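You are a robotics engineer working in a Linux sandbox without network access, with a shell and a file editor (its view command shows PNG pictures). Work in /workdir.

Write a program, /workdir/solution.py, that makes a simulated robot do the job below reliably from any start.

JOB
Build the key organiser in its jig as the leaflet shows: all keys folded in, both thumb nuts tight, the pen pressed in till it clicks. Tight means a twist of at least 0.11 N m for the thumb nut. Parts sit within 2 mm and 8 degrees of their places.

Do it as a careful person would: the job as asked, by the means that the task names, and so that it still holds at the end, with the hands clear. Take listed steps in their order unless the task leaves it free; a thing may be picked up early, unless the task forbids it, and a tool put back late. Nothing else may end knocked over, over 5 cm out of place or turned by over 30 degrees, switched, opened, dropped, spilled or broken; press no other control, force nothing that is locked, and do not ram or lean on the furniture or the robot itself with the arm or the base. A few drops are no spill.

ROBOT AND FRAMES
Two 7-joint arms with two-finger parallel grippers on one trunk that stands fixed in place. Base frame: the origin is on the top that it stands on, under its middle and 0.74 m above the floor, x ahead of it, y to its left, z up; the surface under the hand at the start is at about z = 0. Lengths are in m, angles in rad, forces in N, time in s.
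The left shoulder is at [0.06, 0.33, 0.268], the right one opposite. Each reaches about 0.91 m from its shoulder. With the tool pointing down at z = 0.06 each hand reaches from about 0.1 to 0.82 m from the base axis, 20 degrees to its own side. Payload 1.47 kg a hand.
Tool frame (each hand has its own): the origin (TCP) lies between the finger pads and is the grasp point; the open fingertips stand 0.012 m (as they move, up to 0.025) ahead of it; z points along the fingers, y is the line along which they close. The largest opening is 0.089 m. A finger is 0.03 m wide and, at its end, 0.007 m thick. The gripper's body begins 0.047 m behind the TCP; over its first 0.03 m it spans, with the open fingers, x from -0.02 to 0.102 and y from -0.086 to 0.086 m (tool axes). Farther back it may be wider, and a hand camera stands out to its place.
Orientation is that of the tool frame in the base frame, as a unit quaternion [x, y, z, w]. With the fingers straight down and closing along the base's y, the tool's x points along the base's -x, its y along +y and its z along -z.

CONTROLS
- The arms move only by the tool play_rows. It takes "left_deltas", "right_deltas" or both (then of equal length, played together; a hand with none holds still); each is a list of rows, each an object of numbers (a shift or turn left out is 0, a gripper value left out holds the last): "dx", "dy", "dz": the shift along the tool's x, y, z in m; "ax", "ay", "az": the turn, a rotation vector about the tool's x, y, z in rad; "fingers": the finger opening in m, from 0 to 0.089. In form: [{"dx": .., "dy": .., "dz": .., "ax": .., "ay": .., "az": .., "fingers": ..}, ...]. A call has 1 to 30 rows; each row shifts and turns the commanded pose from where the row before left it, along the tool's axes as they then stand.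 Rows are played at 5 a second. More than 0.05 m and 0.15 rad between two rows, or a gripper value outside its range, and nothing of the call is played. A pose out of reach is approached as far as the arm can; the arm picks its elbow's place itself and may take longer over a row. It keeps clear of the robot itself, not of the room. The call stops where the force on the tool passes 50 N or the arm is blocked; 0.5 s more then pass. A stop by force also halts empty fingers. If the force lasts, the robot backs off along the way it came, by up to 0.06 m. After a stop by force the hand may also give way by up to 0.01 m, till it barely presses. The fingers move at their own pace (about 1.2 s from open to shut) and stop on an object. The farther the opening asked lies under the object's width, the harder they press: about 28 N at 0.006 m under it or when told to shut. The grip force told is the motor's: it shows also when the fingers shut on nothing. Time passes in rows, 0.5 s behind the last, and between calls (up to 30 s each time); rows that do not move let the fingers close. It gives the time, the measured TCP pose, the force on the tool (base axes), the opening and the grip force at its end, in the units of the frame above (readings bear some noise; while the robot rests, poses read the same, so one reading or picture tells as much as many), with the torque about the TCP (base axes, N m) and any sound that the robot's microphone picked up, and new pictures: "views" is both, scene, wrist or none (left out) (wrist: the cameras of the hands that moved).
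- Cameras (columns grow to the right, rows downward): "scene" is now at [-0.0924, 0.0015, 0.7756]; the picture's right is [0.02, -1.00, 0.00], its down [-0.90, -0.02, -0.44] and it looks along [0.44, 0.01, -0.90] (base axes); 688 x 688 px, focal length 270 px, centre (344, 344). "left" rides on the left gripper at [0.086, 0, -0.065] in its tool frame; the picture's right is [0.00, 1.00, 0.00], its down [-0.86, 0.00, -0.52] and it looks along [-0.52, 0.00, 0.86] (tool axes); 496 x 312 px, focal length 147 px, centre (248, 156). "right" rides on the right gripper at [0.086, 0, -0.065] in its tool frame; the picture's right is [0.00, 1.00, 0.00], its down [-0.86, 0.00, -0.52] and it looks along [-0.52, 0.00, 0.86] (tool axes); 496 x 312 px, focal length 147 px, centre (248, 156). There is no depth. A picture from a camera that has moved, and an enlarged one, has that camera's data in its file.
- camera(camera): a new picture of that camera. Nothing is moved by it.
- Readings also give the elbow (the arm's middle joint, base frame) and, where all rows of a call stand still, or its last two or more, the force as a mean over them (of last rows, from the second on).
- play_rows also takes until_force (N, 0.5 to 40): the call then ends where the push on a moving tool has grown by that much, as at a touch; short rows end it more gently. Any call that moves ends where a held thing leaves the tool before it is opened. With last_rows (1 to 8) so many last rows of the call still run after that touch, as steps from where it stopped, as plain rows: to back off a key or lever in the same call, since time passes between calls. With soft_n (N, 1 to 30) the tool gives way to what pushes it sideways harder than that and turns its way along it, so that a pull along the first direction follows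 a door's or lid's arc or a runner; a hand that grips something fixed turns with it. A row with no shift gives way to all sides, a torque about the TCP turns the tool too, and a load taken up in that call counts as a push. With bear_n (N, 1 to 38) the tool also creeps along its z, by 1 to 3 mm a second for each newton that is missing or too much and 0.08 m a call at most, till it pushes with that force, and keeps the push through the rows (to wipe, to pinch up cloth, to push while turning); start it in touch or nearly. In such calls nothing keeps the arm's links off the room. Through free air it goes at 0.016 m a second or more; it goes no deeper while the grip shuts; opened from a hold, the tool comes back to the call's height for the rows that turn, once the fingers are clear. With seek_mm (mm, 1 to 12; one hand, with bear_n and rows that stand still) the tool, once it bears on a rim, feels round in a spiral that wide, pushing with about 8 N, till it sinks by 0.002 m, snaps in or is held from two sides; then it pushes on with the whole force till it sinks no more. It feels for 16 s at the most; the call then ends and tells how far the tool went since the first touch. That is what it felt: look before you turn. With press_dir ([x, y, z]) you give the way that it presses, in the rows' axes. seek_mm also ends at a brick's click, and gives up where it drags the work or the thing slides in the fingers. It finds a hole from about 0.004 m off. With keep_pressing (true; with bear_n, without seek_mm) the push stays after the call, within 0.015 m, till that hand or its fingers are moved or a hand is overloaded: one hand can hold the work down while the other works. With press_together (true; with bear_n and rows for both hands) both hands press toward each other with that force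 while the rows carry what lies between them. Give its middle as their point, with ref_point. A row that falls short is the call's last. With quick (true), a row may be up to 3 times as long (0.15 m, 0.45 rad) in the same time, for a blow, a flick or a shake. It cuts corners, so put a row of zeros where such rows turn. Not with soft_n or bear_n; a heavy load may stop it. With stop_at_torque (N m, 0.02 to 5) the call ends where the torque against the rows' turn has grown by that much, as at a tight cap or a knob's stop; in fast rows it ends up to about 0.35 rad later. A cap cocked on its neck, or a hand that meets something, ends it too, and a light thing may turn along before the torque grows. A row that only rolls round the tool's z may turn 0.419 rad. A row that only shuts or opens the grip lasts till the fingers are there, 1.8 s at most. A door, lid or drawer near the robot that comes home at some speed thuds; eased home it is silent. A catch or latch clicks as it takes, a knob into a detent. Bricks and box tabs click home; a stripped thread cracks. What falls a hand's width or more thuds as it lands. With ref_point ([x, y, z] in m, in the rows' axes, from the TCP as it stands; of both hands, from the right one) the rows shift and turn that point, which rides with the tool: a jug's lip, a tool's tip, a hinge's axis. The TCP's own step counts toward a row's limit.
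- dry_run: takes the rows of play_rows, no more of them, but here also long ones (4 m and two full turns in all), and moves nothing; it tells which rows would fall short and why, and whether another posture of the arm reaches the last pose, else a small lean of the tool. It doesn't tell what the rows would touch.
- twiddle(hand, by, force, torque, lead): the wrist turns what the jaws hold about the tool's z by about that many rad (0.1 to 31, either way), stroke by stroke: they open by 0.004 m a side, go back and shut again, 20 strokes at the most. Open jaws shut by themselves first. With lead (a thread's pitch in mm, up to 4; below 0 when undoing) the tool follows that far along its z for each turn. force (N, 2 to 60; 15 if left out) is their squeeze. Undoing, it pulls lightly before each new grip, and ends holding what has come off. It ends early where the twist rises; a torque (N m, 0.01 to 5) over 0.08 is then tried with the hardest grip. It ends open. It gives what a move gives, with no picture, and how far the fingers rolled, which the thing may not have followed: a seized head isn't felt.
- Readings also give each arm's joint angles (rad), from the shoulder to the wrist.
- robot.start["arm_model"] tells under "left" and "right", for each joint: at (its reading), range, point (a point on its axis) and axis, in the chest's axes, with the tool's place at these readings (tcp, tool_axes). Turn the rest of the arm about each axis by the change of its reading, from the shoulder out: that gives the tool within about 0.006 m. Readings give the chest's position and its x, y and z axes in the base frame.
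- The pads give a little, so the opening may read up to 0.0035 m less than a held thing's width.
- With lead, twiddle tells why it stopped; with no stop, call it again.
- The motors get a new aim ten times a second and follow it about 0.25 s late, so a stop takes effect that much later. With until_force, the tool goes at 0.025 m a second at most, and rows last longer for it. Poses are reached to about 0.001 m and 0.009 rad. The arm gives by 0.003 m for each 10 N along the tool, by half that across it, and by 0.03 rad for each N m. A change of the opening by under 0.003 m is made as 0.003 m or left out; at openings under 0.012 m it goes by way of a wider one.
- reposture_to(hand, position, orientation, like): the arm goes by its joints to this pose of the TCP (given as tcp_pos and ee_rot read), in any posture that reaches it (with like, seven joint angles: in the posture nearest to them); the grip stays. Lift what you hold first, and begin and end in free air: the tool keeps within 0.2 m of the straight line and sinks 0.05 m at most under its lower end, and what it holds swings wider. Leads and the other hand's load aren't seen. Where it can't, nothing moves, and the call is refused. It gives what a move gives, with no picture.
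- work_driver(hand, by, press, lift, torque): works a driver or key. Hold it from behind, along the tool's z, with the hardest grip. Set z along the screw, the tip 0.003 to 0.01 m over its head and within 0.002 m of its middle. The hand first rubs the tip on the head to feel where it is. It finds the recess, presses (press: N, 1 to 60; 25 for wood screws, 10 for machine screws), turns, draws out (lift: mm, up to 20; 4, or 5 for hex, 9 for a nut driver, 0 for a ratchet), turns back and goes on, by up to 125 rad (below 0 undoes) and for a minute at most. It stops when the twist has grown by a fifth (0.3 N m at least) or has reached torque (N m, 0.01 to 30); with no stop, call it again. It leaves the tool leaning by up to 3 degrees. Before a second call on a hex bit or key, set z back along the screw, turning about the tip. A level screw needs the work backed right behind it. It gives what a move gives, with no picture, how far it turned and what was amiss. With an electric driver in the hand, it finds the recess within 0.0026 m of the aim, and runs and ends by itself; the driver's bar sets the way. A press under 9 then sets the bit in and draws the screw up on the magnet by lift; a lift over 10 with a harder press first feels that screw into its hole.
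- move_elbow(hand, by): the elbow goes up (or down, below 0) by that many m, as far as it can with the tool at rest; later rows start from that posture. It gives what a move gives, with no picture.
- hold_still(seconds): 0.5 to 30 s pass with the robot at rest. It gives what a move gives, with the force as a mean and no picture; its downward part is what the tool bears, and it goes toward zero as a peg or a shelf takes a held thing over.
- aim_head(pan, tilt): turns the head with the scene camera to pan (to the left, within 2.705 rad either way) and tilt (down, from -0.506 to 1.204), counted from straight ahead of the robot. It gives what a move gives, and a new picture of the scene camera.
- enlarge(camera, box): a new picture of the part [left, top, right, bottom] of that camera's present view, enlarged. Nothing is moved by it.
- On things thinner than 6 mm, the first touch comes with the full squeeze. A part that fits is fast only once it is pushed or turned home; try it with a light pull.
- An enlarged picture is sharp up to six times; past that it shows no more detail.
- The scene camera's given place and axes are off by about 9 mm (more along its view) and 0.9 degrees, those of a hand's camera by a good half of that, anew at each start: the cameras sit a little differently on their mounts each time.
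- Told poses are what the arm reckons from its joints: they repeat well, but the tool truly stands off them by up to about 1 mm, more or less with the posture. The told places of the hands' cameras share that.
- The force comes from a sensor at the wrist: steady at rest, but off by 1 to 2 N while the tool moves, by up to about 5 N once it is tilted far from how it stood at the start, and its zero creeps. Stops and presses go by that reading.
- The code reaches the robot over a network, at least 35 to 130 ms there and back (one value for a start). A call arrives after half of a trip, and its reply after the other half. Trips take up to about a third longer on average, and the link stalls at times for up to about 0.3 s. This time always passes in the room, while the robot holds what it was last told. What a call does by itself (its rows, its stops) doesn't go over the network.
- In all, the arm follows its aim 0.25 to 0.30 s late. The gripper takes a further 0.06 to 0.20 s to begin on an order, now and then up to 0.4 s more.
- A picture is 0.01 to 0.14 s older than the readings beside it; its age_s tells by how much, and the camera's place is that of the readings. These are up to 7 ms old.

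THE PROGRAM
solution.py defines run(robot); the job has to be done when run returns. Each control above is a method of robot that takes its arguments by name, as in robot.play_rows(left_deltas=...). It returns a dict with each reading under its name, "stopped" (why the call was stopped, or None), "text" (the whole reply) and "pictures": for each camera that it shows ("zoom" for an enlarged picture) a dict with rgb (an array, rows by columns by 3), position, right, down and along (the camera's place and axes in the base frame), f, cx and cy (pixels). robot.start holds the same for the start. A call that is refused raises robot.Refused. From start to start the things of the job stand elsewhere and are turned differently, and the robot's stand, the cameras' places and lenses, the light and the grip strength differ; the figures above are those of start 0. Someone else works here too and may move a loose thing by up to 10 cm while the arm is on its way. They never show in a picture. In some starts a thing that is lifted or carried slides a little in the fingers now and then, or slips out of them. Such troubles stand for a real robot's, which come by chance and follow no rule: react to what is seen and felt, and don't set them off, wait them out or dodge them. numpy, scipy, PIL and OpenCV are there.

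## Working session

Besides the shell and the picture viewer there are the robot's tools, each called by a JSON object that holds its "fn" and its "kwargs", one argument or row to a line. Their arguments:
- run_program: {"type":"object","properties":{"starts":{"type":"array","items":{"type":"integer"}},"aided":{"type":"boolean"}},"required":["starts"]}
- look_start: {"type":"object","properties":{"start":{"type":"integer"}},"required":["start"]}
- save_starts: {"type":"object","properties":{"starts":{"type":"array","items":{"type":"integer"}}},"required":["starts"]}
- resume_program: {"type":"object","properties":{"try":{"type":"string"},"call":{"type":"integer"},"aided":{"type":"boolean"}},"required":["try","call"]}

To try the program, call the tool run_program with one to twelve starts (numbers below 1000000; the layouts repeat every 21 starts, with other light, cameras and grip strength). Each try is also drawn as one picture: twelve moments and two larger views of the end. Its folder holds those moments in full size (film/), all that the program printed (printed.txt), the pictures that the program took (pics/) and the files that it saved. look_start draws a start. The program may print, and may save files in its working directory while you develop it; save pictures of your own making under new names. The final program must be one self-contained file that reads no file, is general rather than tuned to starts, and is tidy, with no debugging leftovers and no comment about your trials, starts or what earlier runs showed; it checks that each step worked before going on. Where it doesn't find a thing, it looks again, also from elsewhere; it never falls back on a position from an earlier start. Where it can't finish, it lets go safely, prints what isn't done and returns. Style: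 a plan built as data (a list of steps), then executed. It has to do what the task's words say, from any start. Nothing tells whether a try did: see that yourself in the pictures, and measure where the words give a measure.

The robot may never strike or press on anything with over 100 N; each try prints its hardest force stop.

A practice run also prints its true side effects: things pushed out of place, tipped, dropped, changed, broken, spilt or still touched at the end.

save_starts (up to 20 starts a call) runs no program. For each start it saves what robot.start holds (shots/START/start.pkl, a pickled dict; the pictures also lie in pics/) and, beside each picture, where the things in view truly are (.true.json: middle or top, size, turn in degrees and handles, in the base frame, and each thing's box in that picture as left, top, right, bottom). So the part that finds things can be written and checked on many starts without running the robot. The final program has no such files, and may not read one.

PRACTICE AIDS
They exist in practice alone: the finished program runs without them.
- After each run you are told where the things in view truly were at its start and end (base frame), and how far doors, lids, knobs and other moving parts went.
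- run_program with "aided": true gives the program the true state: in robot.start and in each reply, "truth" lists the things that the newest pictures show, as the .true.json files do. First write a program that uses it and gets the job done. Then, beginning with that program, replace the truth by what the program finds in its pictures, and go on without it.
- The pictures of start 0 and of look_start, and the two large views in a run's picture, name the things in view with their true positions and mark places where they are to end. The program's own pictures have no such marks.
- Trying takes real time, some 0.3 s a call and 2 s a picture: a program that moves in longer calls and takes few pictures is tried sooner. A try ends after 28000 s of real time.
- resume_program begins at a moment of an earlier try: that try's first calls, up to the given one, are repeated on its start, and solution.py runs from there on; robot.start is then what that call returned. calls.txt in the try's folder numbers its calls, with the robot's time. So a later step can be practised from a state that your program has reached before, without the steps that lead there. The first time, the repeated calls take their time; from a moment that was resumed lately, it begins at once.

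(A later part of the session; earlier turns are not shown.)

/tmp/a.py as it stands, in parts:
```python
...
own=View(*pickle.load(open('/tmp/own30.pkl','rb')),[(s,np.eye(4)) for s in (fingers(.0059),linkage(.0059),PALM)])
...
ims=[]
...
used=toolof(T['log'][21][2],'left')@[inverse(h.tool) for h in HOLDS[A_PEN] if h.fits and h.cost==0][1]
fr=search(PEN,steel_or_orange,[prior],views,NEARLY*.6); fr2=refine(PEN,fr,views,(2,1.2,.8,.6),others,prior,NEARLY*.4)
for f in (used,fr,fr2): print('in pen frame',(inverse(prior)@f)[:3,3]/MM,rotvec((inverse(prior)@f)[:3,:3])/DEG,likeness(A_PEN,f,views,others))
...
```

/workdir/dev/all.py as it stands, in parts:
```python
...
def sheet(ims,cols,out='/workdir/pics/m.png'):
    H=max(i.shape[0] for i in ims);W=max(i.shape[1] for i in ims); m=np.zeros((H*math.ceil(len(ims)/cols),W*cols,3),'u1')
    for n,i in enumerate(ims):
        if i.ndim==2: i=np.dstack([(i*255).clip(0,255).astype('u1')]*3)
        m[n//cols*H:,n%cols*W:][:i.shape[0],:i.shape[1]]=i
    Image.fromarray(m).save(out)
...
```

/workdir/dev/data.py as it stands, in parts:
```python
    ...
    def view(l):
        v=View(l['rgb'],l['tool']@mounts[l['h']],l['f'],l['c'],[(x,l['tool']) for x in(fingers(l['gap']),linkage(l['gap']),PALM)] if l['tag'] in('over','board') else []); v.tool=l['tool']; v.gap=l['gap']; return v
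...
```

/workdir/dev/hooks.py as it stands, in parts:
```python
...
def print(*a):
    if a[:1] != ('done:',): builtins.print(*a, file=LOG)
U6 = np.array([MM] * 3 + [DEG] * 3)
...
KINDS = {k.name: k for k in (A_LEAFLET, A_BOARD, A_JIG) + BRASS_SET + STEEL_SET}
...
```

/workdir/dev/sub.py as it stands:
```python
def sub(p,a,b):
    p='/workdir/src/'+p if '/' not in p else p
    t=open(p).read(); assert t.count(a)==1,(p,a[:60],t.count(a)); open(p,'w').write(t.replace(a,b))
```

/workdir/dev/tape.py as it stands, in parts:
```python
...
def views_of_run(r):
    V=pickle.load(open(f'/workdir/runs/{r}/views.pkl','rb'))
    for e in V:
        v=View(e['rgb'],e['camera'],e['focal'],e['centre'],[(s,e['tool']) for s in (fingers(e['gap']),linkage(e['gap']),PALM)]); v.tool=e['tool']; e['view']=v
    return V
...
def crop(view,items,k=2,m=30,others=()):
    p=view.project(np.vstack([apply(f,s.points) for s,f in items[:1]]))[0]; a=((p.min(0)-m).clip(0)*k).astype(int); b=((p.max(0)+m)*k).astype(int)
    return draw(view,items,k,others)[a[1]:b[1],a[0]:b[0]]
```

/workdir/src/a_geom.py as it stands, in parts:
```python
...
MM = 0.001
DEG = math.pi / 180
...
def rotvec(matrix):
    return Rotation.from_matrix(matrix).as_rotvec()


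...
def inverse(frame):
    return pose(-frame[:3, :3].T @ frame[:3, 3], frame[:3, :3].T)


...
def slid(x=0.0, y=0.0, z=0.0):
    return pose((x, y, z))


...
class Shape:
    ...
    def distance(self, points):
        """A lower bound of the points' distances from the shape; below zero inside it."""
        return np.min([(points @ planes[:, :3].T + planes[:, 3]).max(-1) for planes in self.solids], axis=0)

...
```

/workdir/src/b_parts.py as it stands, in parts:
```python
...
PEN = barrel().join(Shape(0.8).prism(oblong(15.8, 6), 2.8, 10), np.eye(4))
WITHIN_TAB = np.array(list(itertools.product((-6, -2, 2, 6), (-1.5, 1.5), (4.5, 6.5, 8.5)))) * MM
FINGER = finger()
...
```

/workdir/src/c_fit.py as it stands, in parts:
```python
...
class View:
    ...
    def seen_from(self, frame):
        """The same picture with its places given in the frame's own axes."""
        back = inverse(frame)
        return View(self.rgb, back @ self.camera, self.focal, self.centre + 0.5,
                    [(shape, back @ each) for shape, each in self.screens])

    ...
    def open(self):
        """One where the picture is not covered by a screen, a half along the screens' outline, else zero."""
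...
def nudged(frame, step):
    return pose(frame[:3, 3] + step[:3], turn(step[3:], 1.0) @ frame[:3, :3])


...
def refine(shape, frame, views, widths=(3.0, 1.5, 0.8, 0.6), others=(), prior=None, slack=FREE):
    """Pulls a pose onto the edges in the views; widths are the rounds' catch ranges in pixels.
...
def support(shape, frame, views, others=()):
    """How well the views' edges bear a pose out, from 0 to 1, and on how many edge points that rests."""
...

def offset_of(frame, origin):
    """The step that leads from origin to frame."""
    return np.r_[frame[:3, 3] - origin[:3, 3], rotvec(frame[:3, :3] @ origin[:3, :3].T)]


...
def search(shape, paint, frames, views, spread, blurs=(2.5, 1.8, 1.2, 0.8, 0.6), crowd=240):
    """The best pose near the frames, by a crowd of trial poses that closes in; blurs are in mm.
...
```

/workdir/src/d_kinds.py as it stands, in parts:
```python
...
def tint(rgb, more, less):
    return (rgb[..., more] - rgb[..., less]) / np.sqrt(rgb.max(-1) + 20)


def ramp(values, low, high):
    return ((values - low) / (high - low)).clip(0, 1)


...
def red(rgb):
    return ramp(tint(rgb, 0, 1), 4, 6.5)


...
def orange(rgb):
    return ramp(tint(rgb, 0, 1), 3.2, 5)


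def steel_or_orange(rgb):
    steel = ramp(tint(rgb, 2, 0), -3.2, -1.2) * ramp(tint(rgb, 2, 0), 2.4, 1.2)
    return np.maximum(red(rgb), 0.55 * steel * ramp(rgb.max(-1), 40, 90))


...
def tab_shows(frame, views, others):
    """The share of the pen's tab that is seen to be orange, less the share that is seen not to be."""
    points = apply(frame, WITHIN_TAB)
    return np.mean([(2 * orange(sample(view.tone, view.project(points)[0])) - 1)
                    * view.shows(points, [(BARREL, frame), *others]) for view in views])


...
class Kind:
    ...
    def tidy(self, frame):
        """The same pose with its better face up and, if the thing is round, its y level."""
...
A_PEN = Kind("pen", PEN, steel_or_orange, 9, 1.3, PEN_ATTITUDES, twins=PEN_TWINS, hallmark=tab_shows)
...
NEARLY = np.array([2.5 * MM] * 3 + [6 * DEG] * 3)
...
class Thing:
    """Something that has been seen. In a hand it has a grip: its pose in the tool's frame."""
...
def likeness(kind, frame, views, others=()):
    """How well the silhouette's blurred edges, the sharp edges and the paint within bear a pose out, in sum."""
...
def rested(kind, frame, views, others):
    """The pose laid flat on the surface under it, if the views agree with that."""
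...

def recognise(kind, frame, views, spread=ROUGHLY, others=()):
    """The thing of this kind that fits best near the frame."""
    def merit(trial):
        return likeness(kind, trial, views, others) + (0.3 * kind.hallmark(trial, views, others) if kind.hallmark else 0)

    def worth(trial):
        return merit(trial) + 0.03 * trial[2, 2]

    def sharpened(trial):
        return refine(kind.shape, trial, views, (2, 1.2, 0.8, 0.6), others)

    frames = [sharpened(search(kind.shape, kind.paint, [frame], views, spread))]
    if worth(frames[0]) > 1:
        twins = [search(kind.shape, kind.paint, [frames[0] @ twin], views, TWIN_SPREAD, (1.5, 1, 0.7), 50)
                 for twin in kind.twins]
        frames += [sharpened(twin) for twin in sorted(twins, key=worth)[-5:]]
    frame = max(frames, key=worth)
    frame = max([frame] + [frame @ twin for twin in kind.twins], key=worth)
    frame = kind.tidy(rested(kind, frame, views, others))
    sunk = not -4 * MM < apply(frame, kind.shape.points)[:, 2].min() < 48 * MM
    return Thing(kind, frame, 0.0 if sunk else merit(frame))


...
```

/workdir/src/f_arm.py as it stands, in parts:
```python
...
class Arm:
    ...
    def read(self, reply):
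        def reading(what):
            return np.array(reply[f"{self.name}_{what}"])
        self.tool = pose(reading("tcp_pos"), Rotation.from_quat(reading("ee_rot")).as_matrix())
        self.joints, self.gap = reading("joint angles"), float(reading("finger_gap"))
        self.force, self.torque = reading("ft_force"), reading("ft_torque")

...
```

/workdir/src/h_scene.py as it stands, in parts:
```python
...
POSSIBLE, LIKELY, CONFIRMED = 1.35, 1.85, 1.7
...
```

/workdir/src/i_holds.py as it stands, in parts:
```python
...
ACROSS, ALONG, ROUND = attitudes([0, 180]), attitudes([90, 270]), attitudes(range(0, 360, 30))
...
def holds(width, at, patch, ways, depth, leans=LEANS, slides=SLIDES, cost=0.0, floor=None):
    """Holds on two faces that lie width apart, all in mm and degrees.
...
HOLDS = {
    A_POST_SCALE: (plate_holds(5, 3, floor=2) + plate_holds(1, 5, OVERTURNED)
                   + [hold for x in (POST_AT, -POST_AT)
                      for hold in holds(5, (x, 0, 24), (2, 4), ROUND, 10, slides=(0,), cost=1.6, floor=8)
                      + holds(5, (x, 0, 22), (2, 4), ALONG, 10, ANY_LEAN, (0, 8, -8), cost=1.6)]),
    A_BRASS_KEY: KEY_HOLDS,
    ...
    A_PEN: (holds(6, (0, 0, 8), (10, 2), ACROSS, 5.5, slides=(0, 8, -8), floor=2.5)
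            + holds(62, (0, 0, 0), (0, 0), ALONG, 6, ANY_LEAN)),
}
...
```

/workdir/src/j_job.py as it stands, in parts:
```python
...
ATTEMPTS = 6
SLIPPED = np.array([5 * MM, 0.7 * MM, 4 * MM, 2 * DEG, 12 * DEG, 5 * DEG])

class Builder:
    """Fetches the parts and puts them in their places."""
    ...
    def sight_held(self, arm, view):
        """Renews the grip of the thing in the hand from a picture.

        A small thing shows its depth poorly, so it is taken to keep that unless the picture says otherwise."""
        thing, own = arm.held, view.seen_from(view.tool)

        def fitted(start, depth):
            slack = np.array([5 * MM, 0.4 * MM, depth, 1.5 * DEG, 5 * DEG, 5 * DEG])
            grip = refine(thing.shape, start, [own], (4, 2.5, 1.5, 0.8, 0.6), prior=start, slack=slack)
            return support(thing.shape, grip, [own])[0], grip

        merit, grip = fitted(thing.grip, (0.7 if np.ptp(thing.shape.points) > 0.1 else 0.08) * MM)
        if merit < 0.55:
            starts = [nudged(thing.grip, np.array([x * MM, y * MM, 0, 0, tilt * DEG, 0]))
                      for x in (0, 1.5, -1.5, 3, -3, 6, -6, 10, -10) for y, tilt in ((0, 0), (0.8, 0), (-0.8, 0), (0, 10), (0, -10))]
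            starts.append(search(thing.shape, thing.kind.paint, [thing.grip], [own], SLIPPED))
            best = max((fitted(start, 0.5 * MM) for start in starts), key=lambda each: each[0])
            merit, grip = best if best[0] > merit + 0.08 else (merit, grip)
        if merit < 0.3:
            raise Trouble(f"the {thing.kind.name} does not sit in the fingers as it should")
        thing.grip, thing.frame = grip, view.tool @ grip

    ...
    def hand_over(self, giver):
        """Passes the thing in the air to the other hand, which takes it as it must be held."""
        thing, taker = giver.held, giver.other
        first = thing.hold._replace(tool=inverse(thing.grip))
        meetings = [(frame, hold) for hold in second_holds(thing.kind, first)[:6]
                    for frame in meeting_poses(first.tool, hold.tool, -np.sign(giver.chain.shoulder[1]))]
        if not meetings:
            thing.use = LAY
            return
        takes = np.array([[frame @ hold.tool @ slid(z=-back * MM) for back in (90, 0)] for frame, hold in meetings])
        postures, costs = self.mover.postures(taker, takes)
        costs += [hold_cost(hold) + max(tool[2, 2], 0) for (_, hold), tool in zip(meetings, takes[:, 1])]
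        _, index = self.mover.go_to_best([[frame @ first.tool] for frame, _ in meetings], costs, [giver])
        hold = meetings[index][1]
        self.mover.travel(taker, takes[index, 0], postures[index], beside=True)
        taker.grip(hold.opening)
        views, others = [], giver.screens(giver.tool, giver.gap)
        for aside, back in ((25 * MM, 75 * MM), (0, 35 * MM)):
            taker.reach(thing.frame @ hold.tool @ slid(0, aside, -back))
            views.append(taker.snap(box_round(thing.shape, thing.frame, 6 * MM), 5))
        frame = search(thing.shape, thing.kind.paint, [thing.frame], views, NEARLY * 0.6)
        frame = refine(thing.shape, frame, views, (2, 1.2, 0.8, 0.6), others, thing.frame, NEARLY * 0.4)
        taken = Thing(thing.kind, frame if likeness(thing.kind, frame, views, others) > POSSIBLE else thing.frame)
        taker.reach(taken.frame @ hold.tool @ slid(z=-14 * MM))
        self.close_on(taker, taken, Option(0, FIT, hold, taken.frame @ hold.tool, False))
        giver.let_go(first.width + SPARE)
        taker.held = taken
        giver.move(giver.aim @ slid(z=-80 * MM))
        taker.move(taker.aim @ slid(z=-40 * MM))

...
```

View /workdir/pics/m.png

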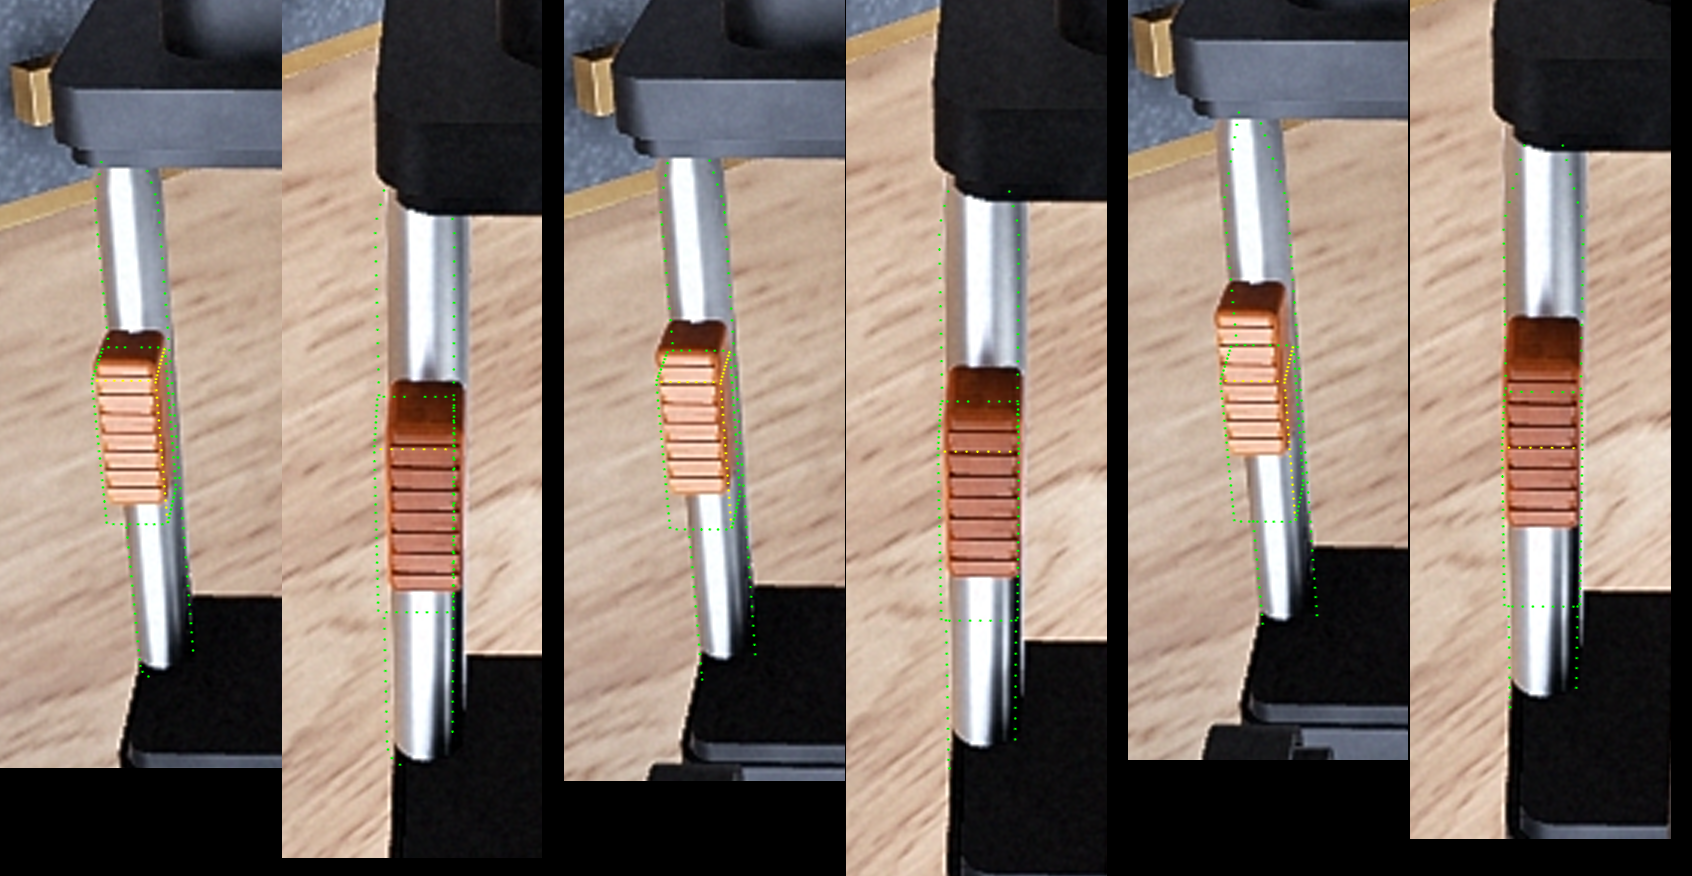

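```bash
cd /workdir; export OMP_NUM_THREADS=1; cat > /tmp/e.py <<'E'
exec(open('/workdir/dev/sub.py').read())
sub('b_parts.py','WITHIN_TAB = np.array(list(itertools.product((-6, -2, 2, 6), (-1.5, 1.5), (4.5, 6.5, 8.5)))) * MM','WITHIN_TAB = np.array(list(itertools.product(np.linspace(-8, 8, 33), (-1.5, 1.5), (3.3, 6.5, 9.2)))) * MM')
sub('d_kinds.py','ramp(tint(rgb, 0, 1), 3.2, 5)','ramp(tint(rgb, 0, 1), 2.6, 4.4)')
sub('d_kinds.py','np.maximum(red(rgb), 0.55 * steel','np.maximum(ramp(tint(rgb, 0, 1), 3.4, 5.2), 0.7 * steel')
sub('i_holds.py','holds(62, (0, 0, 0), (0, 0), ALONG','holds(62, (-1.1, 0, 0), (0, 0), ALONG')
sub('d_kinds.py','''def recognise(kind''','''def aligned(kind, frame, views, others):
    """The pose, for a pen slid along its length till the tab covers what is orange: its ribs mislead the edge fit."""
    if kind is not A_PEN:
        return frame
    shifts = np.arange(-24, 25) * 0.25 * MM
    marks = np.array([tab_shows(frame @ slid(x), views, others) for x in shifts])
    return frame @ slid(shifts[marks > marks.max() - 0.02].mean()) if marks.max() > 0.3 else frame


def recognise(kind''')
sub('d_kinds.py','''        return refine(kind.shape, trial, views, (2, 1.2, 0.8, 0.6), others)
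''','''        return aligned(kind, refine(kind.shape, trial, views, (2, 1.2, 0.8, 0.6), others), views, others)
''')
sub('d_kinds.py','    frame = kind.tidy(rested(kind, frame, views, others))\n','    frame = kind.tidy(aligned(kind, rested(kind, frame, views, others), views, others))\n')
sub('c_fit.py','''def offset_of(frame, origin):''','''def tracked(shape, frame, views, doubt, others=(), slack=None):
    """The best fit from many starts within doubt of the frame, with its support less a price for the distance."""
    fits = []
    for step in np.random.default_rng(0).normal(size=(40, 6)) * doubt * np.linspace(0, 1.3, 40)[:, None]:
        start = nudged(frame, step)
        fit = refine(shape, start, views, (4, 2.5, 1.5, 0.8, 0.6), others, start, doubt if slack is None else slack)
        price = 0.008 * ((offset_of(fit, frame) / doubt) ** 2).sum()
        fits.append((support(shape, fit, views, others)[0] - price, fit))
    return max(fits, key=lambda each: each[0])


def offset_of(frame, origin):''')
t=open('/workdir/src/j_job.py').read()
a=t.index('        thing, own = arm.held, view.seen_from'); b=t.index('        if merit < 0.3:')
t=t[:a]+'''        thing, own = arm.held, view.seen_from(view.tool)
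        slack = np.array([5 * MM, 0.4 * MM, (0.7 if np.ptp(thing.shape.points) > 0.1 else 0.08) * MM, 1.5 * DEG, 3 * DEG, 4 * DEG])
        grip = refine(thing.shape, thing.grip, [own], (4, 2.5, 1.5, 0.8, 0.6), slack=slack)
        merit = support(thing.shape, grip, [own])[0]
        if merit < 0.55:
            slipped = tracked(thing.shape, thing.grip, [own], SLIPPED, slack=np.maximum(slack, 0.5 * MM))
            merit, grip = slipped if slipped[0] > merit + 0.05 else (merit, grip)
'''+t[b:]
open('/workdir/src/j_job.py','w').write(t)
sub('j_job.py','SLIPPED = np.array([5 * MM, 0.7 * MM, 4 * MM, 2 * DEG, 12 * DEG, 5 * DEG])','SLIPPED = np.array([4 * MM, 0.6 * MM, 1.5 * MM, 1.5 * DEG, 5 * DEG, 3 * DEG])')
sub('j_job.py','''        frame = search(thing.shape, thing.kind.paint, [thing.frame], views, NEARLY * 0.6)
        frame = refine(thing.shape, frame, views, (2, 1.2, 0.8, 0.6), others, thing.frame, NEARLY * 0.4)
        taken = Thing(thing.kind, frame if likeness(thing.kind, frame, views, others) > POSSIBLE else thing.frame)
''','''        merit, frame = tracked(thing.shape, thing.frame, views, NEARLY * 0.6, others)
        taken = Thing(thing.kind, aligned(thing.kind, frame if merit > 0.3 else thing.frame, views, others))
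''')
E
python3 /tmp/e.py; python3 - <<'E'
t=open('/tmp/a.py').read()
t=t[:t.index('fr=search')]+'''
prior=prior@slid(1.1*MM)
m,fr=tracked(PEN,prior,views,NEARLY*.6,others); fr2=aligned(A_PEN,fr,views,others)
for f in (fr,fr2): print(m,'in pen frame',(inverse(prior)@f)[:3,3]/MM,rotvec((inverse(prior)@f)[:3,:3])/DEG,likeness(A_PEN,f,views,others),tab_shows(f,views,others))
ims+=[crop(v,[(PEN,fr2)],2,others=others) for v in views]
class A: pass
def held(kind,g,view):
    a=A(); a.held=Thing(kind,np.eye(4)); a.held.grip=g
    try: Builder.sight_held(None,a,view)
    except Trouble: return None
    return a.held.grip
g=[inverse(h.tool) for h in HOLDS[A_PEN] if h.fits and h.cost==0][1]; own.tool=np.eye(4); g2=held(A_PEN,g,own); print(offset_of(g2,g)/U6); ims.append(crop(own,[(PEN,g2)]))
for r in ('019_start5','019_start18','017_start15'):
  for e in views_of_run(r):
    if e['why']=='present':
        K=KINDS[e['held']]; g2=held(K,e['grip'],e['view']); o=e['view'].seen_from(e['tool'])
        print(r[-2:],e['call'],K.name,None if g2 is None else (np.round(offset_of(g2,e['grip'])/U6,1).tolist(),np.round(support(K.shape,g2,[o]),2).tolist()))
        if K is A_PEN: ims.append(crop(o,[(PEN,g2)]))
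sheet(ims,6)
'''
open('/tmp/a.py','w').write(t)
E
python3 /tmp/a.py || rm pics/m.png; grep -h "held \[" runs/019_start{5,18}/log.txt | cut -c1-70
```

```text
0.5359131192185912 in pen frame [ 0.129 -0.529 -1.098] [ 1.389  1.462 -1.468] 1.895697679205292 0.5960964
0.5359131192185912 in pen frame [ 0.129 -0.529 -1.098] [ 1.389  1.462 -1.468] 1.895697679205292 0.5960964
[ 4.224  0.241  1.258  0.705  1.157 -0.053]
t5 46 post scale ([0.2, -0.9, 1.4, -0.2, 0.0, -0.1], [0.73, 236.0])
t5 71 brass key ([-0.1, -0.3, -0.0, -0.3, 0.5, -0.7], [0.65, 139.0])
t5 90 brass key ([-0.1, -0.3, 0.0, 0.5, 0.2, -0.2], [0.7, 139.0])
t5 117 liner ([-0.3, -0.1, 0.5, 0.1, -0.2, -0.1], [0.64, 151.0])
t5 142 steel key ([-0.6, 0.3, 1.1, 0.0, -0.5, 0.1], [0.71, 175.0])
t5 162 steel key ([-0.2, -0.2, 0.0, 0.0, 0.6, -0.6], [0.66, 142.0])
t5 184 spacer ring ([-0.1, -0.3, 1.3, 0.9, 0.7, 2.5], [0.55, 68.0])
t5 209 spacer ring ([-1.0, -0.4, -0.0, 1.8, 2.0, -9.7], [0.67, 64.0])
t5 255 pen scale ([-0.3, -0.2, 1.5, 0.1, -2.4, -0.1], [0.32, 300.0])
t5 303 thumb nut ([0.2, -0.1, 0.0, 0.3, -0.2, -0.4], [0.59, 78.0])
t5 330 thumb nut ([-0.2, -0.1, -0.0, -0.7, 0.6, -1.6], [0.66, 75.0])
18 46 post scale ([-0.1, 0.1, -0.1, -0.1, -0.0, 0.1], [0.67, 244.0])
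18 64 brass key ([0.0, 0.0, 0.0, -0.4, 0.6, 0.1], [0.72, 150.0])
18 82 brass key ([-0.3, 0.1, 0.0, 0.1, 0.5, -0.2], [0.69, 147.0])
18 108 liner ([0.1, -0.0, 0.4, -0.2, -0.5, 0.1], [0.69, 152.0])
18 131 steel key ([-0.8, 0.1, -0.0, 0.5, -0.4, 0.1], [0.72, 154.0])
18 153 steel key ([-1.1, -0.0, 1.6, 0.4, -0.9, -0.8], [0.66, 147.0])
18 174 spacer ring ([-0.4, 0.1, 1.1, 0.4, 1.0, -0.4], [0.61, 69.0])
18 199 spacer ring ([-1.1, 0.0, 2.5, 0.4, 0.6, -3.9], [0.64, 72.0])
18 246 pen scale ([-0.2, 0.0, 0.8, -0.5, -0.4, 0.1], [0.59, 273.0])
18 265 thumb nut ([0.4, 0.0, -0.0, 0.0, -0.2, -0.0], [0.59, 81.0])
18 291 thumb nut ([0.0, -0.0, -0.0, 1.3, -0.6, -1.6], [0.58, 77.0])
18 340 pen ([2.6, 0.9, -0.2, -0.3, 0.8, 0.3], [0.65, 81.0])
15 44 post scale ([0.1, -0.1, 0.7, -0.0, 0.3, 0.0], [0.58, 241.0])
15 56 post scale ([-0.1, -0.0, 0.1, 0.1, -0.1, -0.0], [0.57, 241.0])
15 74 brass key ([-0.4, -0.2, 0.0, 0.2, 0.1, 0.3], [0.78, 144.0])
15 96 brass key ([0.4, -0.1, 0.0, -0.2, 0.9, -0.0], [0.61, 143.0])
15 121 liner ([-0.5, -0.1, 0.9, -0.2, -0.8, 0.1], [0.66, 156.0])
15 140 steel key ([0.2, -0.2, 0.0, 1.2, 0.7, -0.6], [0.63, 153.0])
15 160 steel key ([-0.0, -0.1, 0.0, 0.6, -1.7, -0.4], [0.57, 153.0])
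15 180 spacer ring ([0.2, -0.1, 0.0, 0.3, 0.7, -0.6], [0.55, 68.0])
15 184 spacer ring ([0.2, -0.0, 0.0, 0.1, 0.9, -1.1], [0.53, 68.0])
15 205 spacer ring ([-1.9, -0.1, 2.5, -0.5, -1.7, -4.4], [0.59, 71.0])
15 211 spacer ring ([-1.9, -0.1, 2.5, -0.4, -1.7, -4.2], [0.6, 71.0])
15 232 spacer ring ([-0.2, -0.2, 0.0, -0.2, -0.1, 0.5], [0.54, 69.0])
15 238 spacer ring ([-0.1, -0.2, 0.0, -0.1, -0.1, 0.7], [0.54, 69.0])
 #46 held [ 0.22 -0.83  1.15 -0.59  0.09 -0.15] 0.70 gap 4.3
 #71 held [-0.07 -0.34  0.01 -0.36  0.46 -0.81] 0.64 gap 22.0
 #90 held [-0.16 -0.31  0.03  0.48  0.2  -0.3 ] 0.68 gap 22.0
 #117 held [-0.28 -0.12  0.58  0.03 -0.24 -0.03] 0.60 gap 26.0
 #142 held [-0.26  0.25  0.66  0.05 -0.31  0.22] 0.70 gap 53.9
 #162 held [-0.23 -0.21  0.04  0.02  0.56 -0.65] 0.65 gap 22.0
 #184 held [ 1.14 -0.51  0.02  1.34  1.72 -1.08] 0.45 gap 18.0
 #209 held [ -0.99  -0.29  -0.01   1.42   2.24 -10.9 ] 0.62 gap 18.0
 #255 held [-0.32 -0.27  1.51  0.11 -2.44 -0.05] 0.32 gap 26.0
 #303 held [ 0.19 -0.07  0.03  0.12 -0.26 -2.92] 0.52 gap 20.1
 #330 held [-0.22 -0.15 -0.04 -0.37  0.58 -2.21] 0.66 gap 19.2
 #46 held [-0.17  0.09  0.12 -0.09 -0.27  0.13] 0.63 gap 25.9
 #64 held [-0.    0.05  0.04 -0.55  0.57  0.13] 0.68 gap 21.9
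 #82 held [-0.33  0.07  0.04 -0.06  0.52 -0.23] 0.68 gap 21.9
 #108 held [ 0.1  -0.05  0.42 -0.23 -0.47  0.1 ] 0.65 gap 25.9
 #131 held [-0.81  0.03  0.    0.54 -0.36  0.14] 0.72 gap 21.9
 #153 held [ 0.39  0.07  0.04  0.61  1.14 -0.54] 0.52 gap 21.9
 #174 held [-0.15  0.06  0.87  0.38  1.41  1.97] 0.58 gap 18.1
 #199 held [ 1.34  0.35  0.01 -0.51  2.54  0.16] 0.52 gap 18.1
 #246 held [-0.26  0.2   0.84 -2.92 -0.35  0.11] 0.61 gap 25.9
 #265 held [ 0.33 -0.05  0.01 -0.54 -0.24  3.56] 0.55 gap 20.0
 #291 held [ 0.   -0.01  0.    1.28 -0.59 -1.42] 0.58 gap 19.2
 #340 held [-4.36  0.88  0.44 -1.28  8.94  0.58] 0.49 gap 5.9
```

View /workdir/pics/m.png

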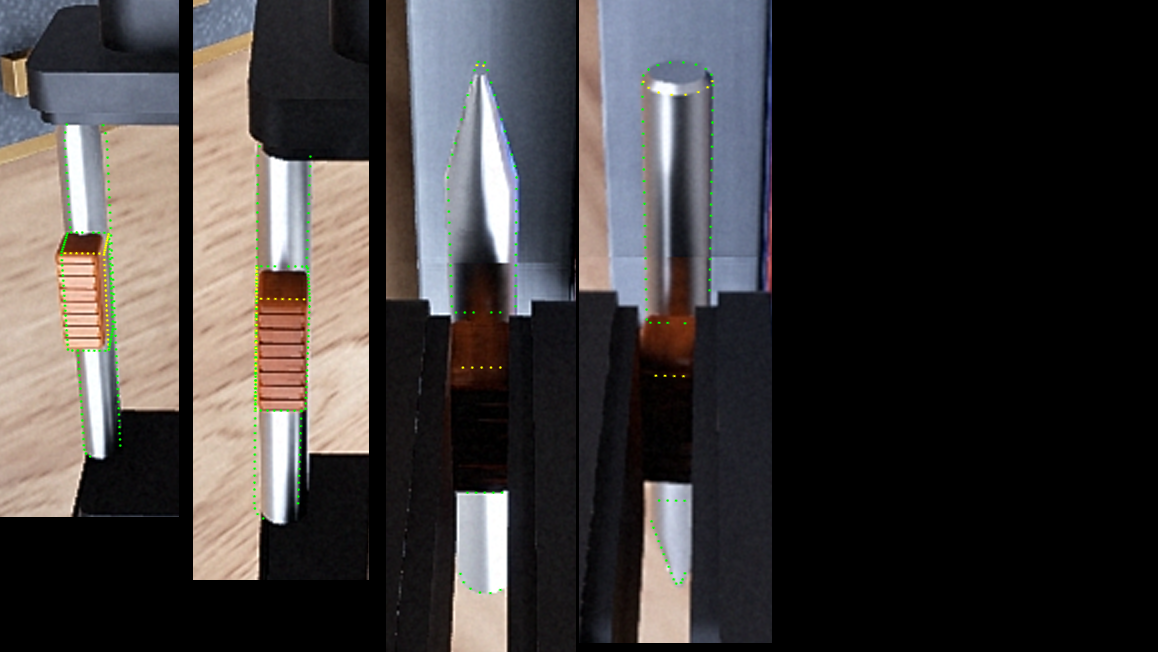

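```bash
cd /workdir; ls; ls src dev runs | head -100; wc -l src/*.py
```

```text
dev
pics
runs
shots
show_truth.py
solution.py
src
start0
dev:
all.py
ba.py
build.py
data.py
det.py
hooks.py
lg
lib0.py
m1.py
m2.py
m3.py
meas.py
mont.py
p_base.py
p_floor.py
p_survey.py
probe.py
rect0.py
replay.py
sub.py
t_pen.py
tape.py

runs:
002_start0
003_start0
004_start0
005_start0
006_start0
007_start0
008_start0
008_start17
009_start11
009_start12
009_start13
009_start14
009_start16
009_start19
009_start2
009_start6
009_start8
009_start9
010_start0
011_start0
012_start0
012_start15
012_start3
012_start5
013_start15
014_start3
015_start3
016_start3
017_start0
017_start15
017_start18
017_start5
018_start5
019_start0
019_start17
019_start18
019_start5
020_start18

src:
a_geom.py
b_parts.py
c_fit.py
d_kinds.py
e_chain.py
f_arm.py
g_motion.py
h_scene.py
i_holds.py
j_job.py
   256 src/a_geom.py
   100 src/b_parts.py
   306 src/c_fit.py
   231 src/d_kinds.py
    86 src/e_chain.py
   174 src/f_arm.py
   162 src/g_motion.py
   244 src/h_scene.py
   192 src/i_holds.py
   362 src/j_job.py
  2113 total
```

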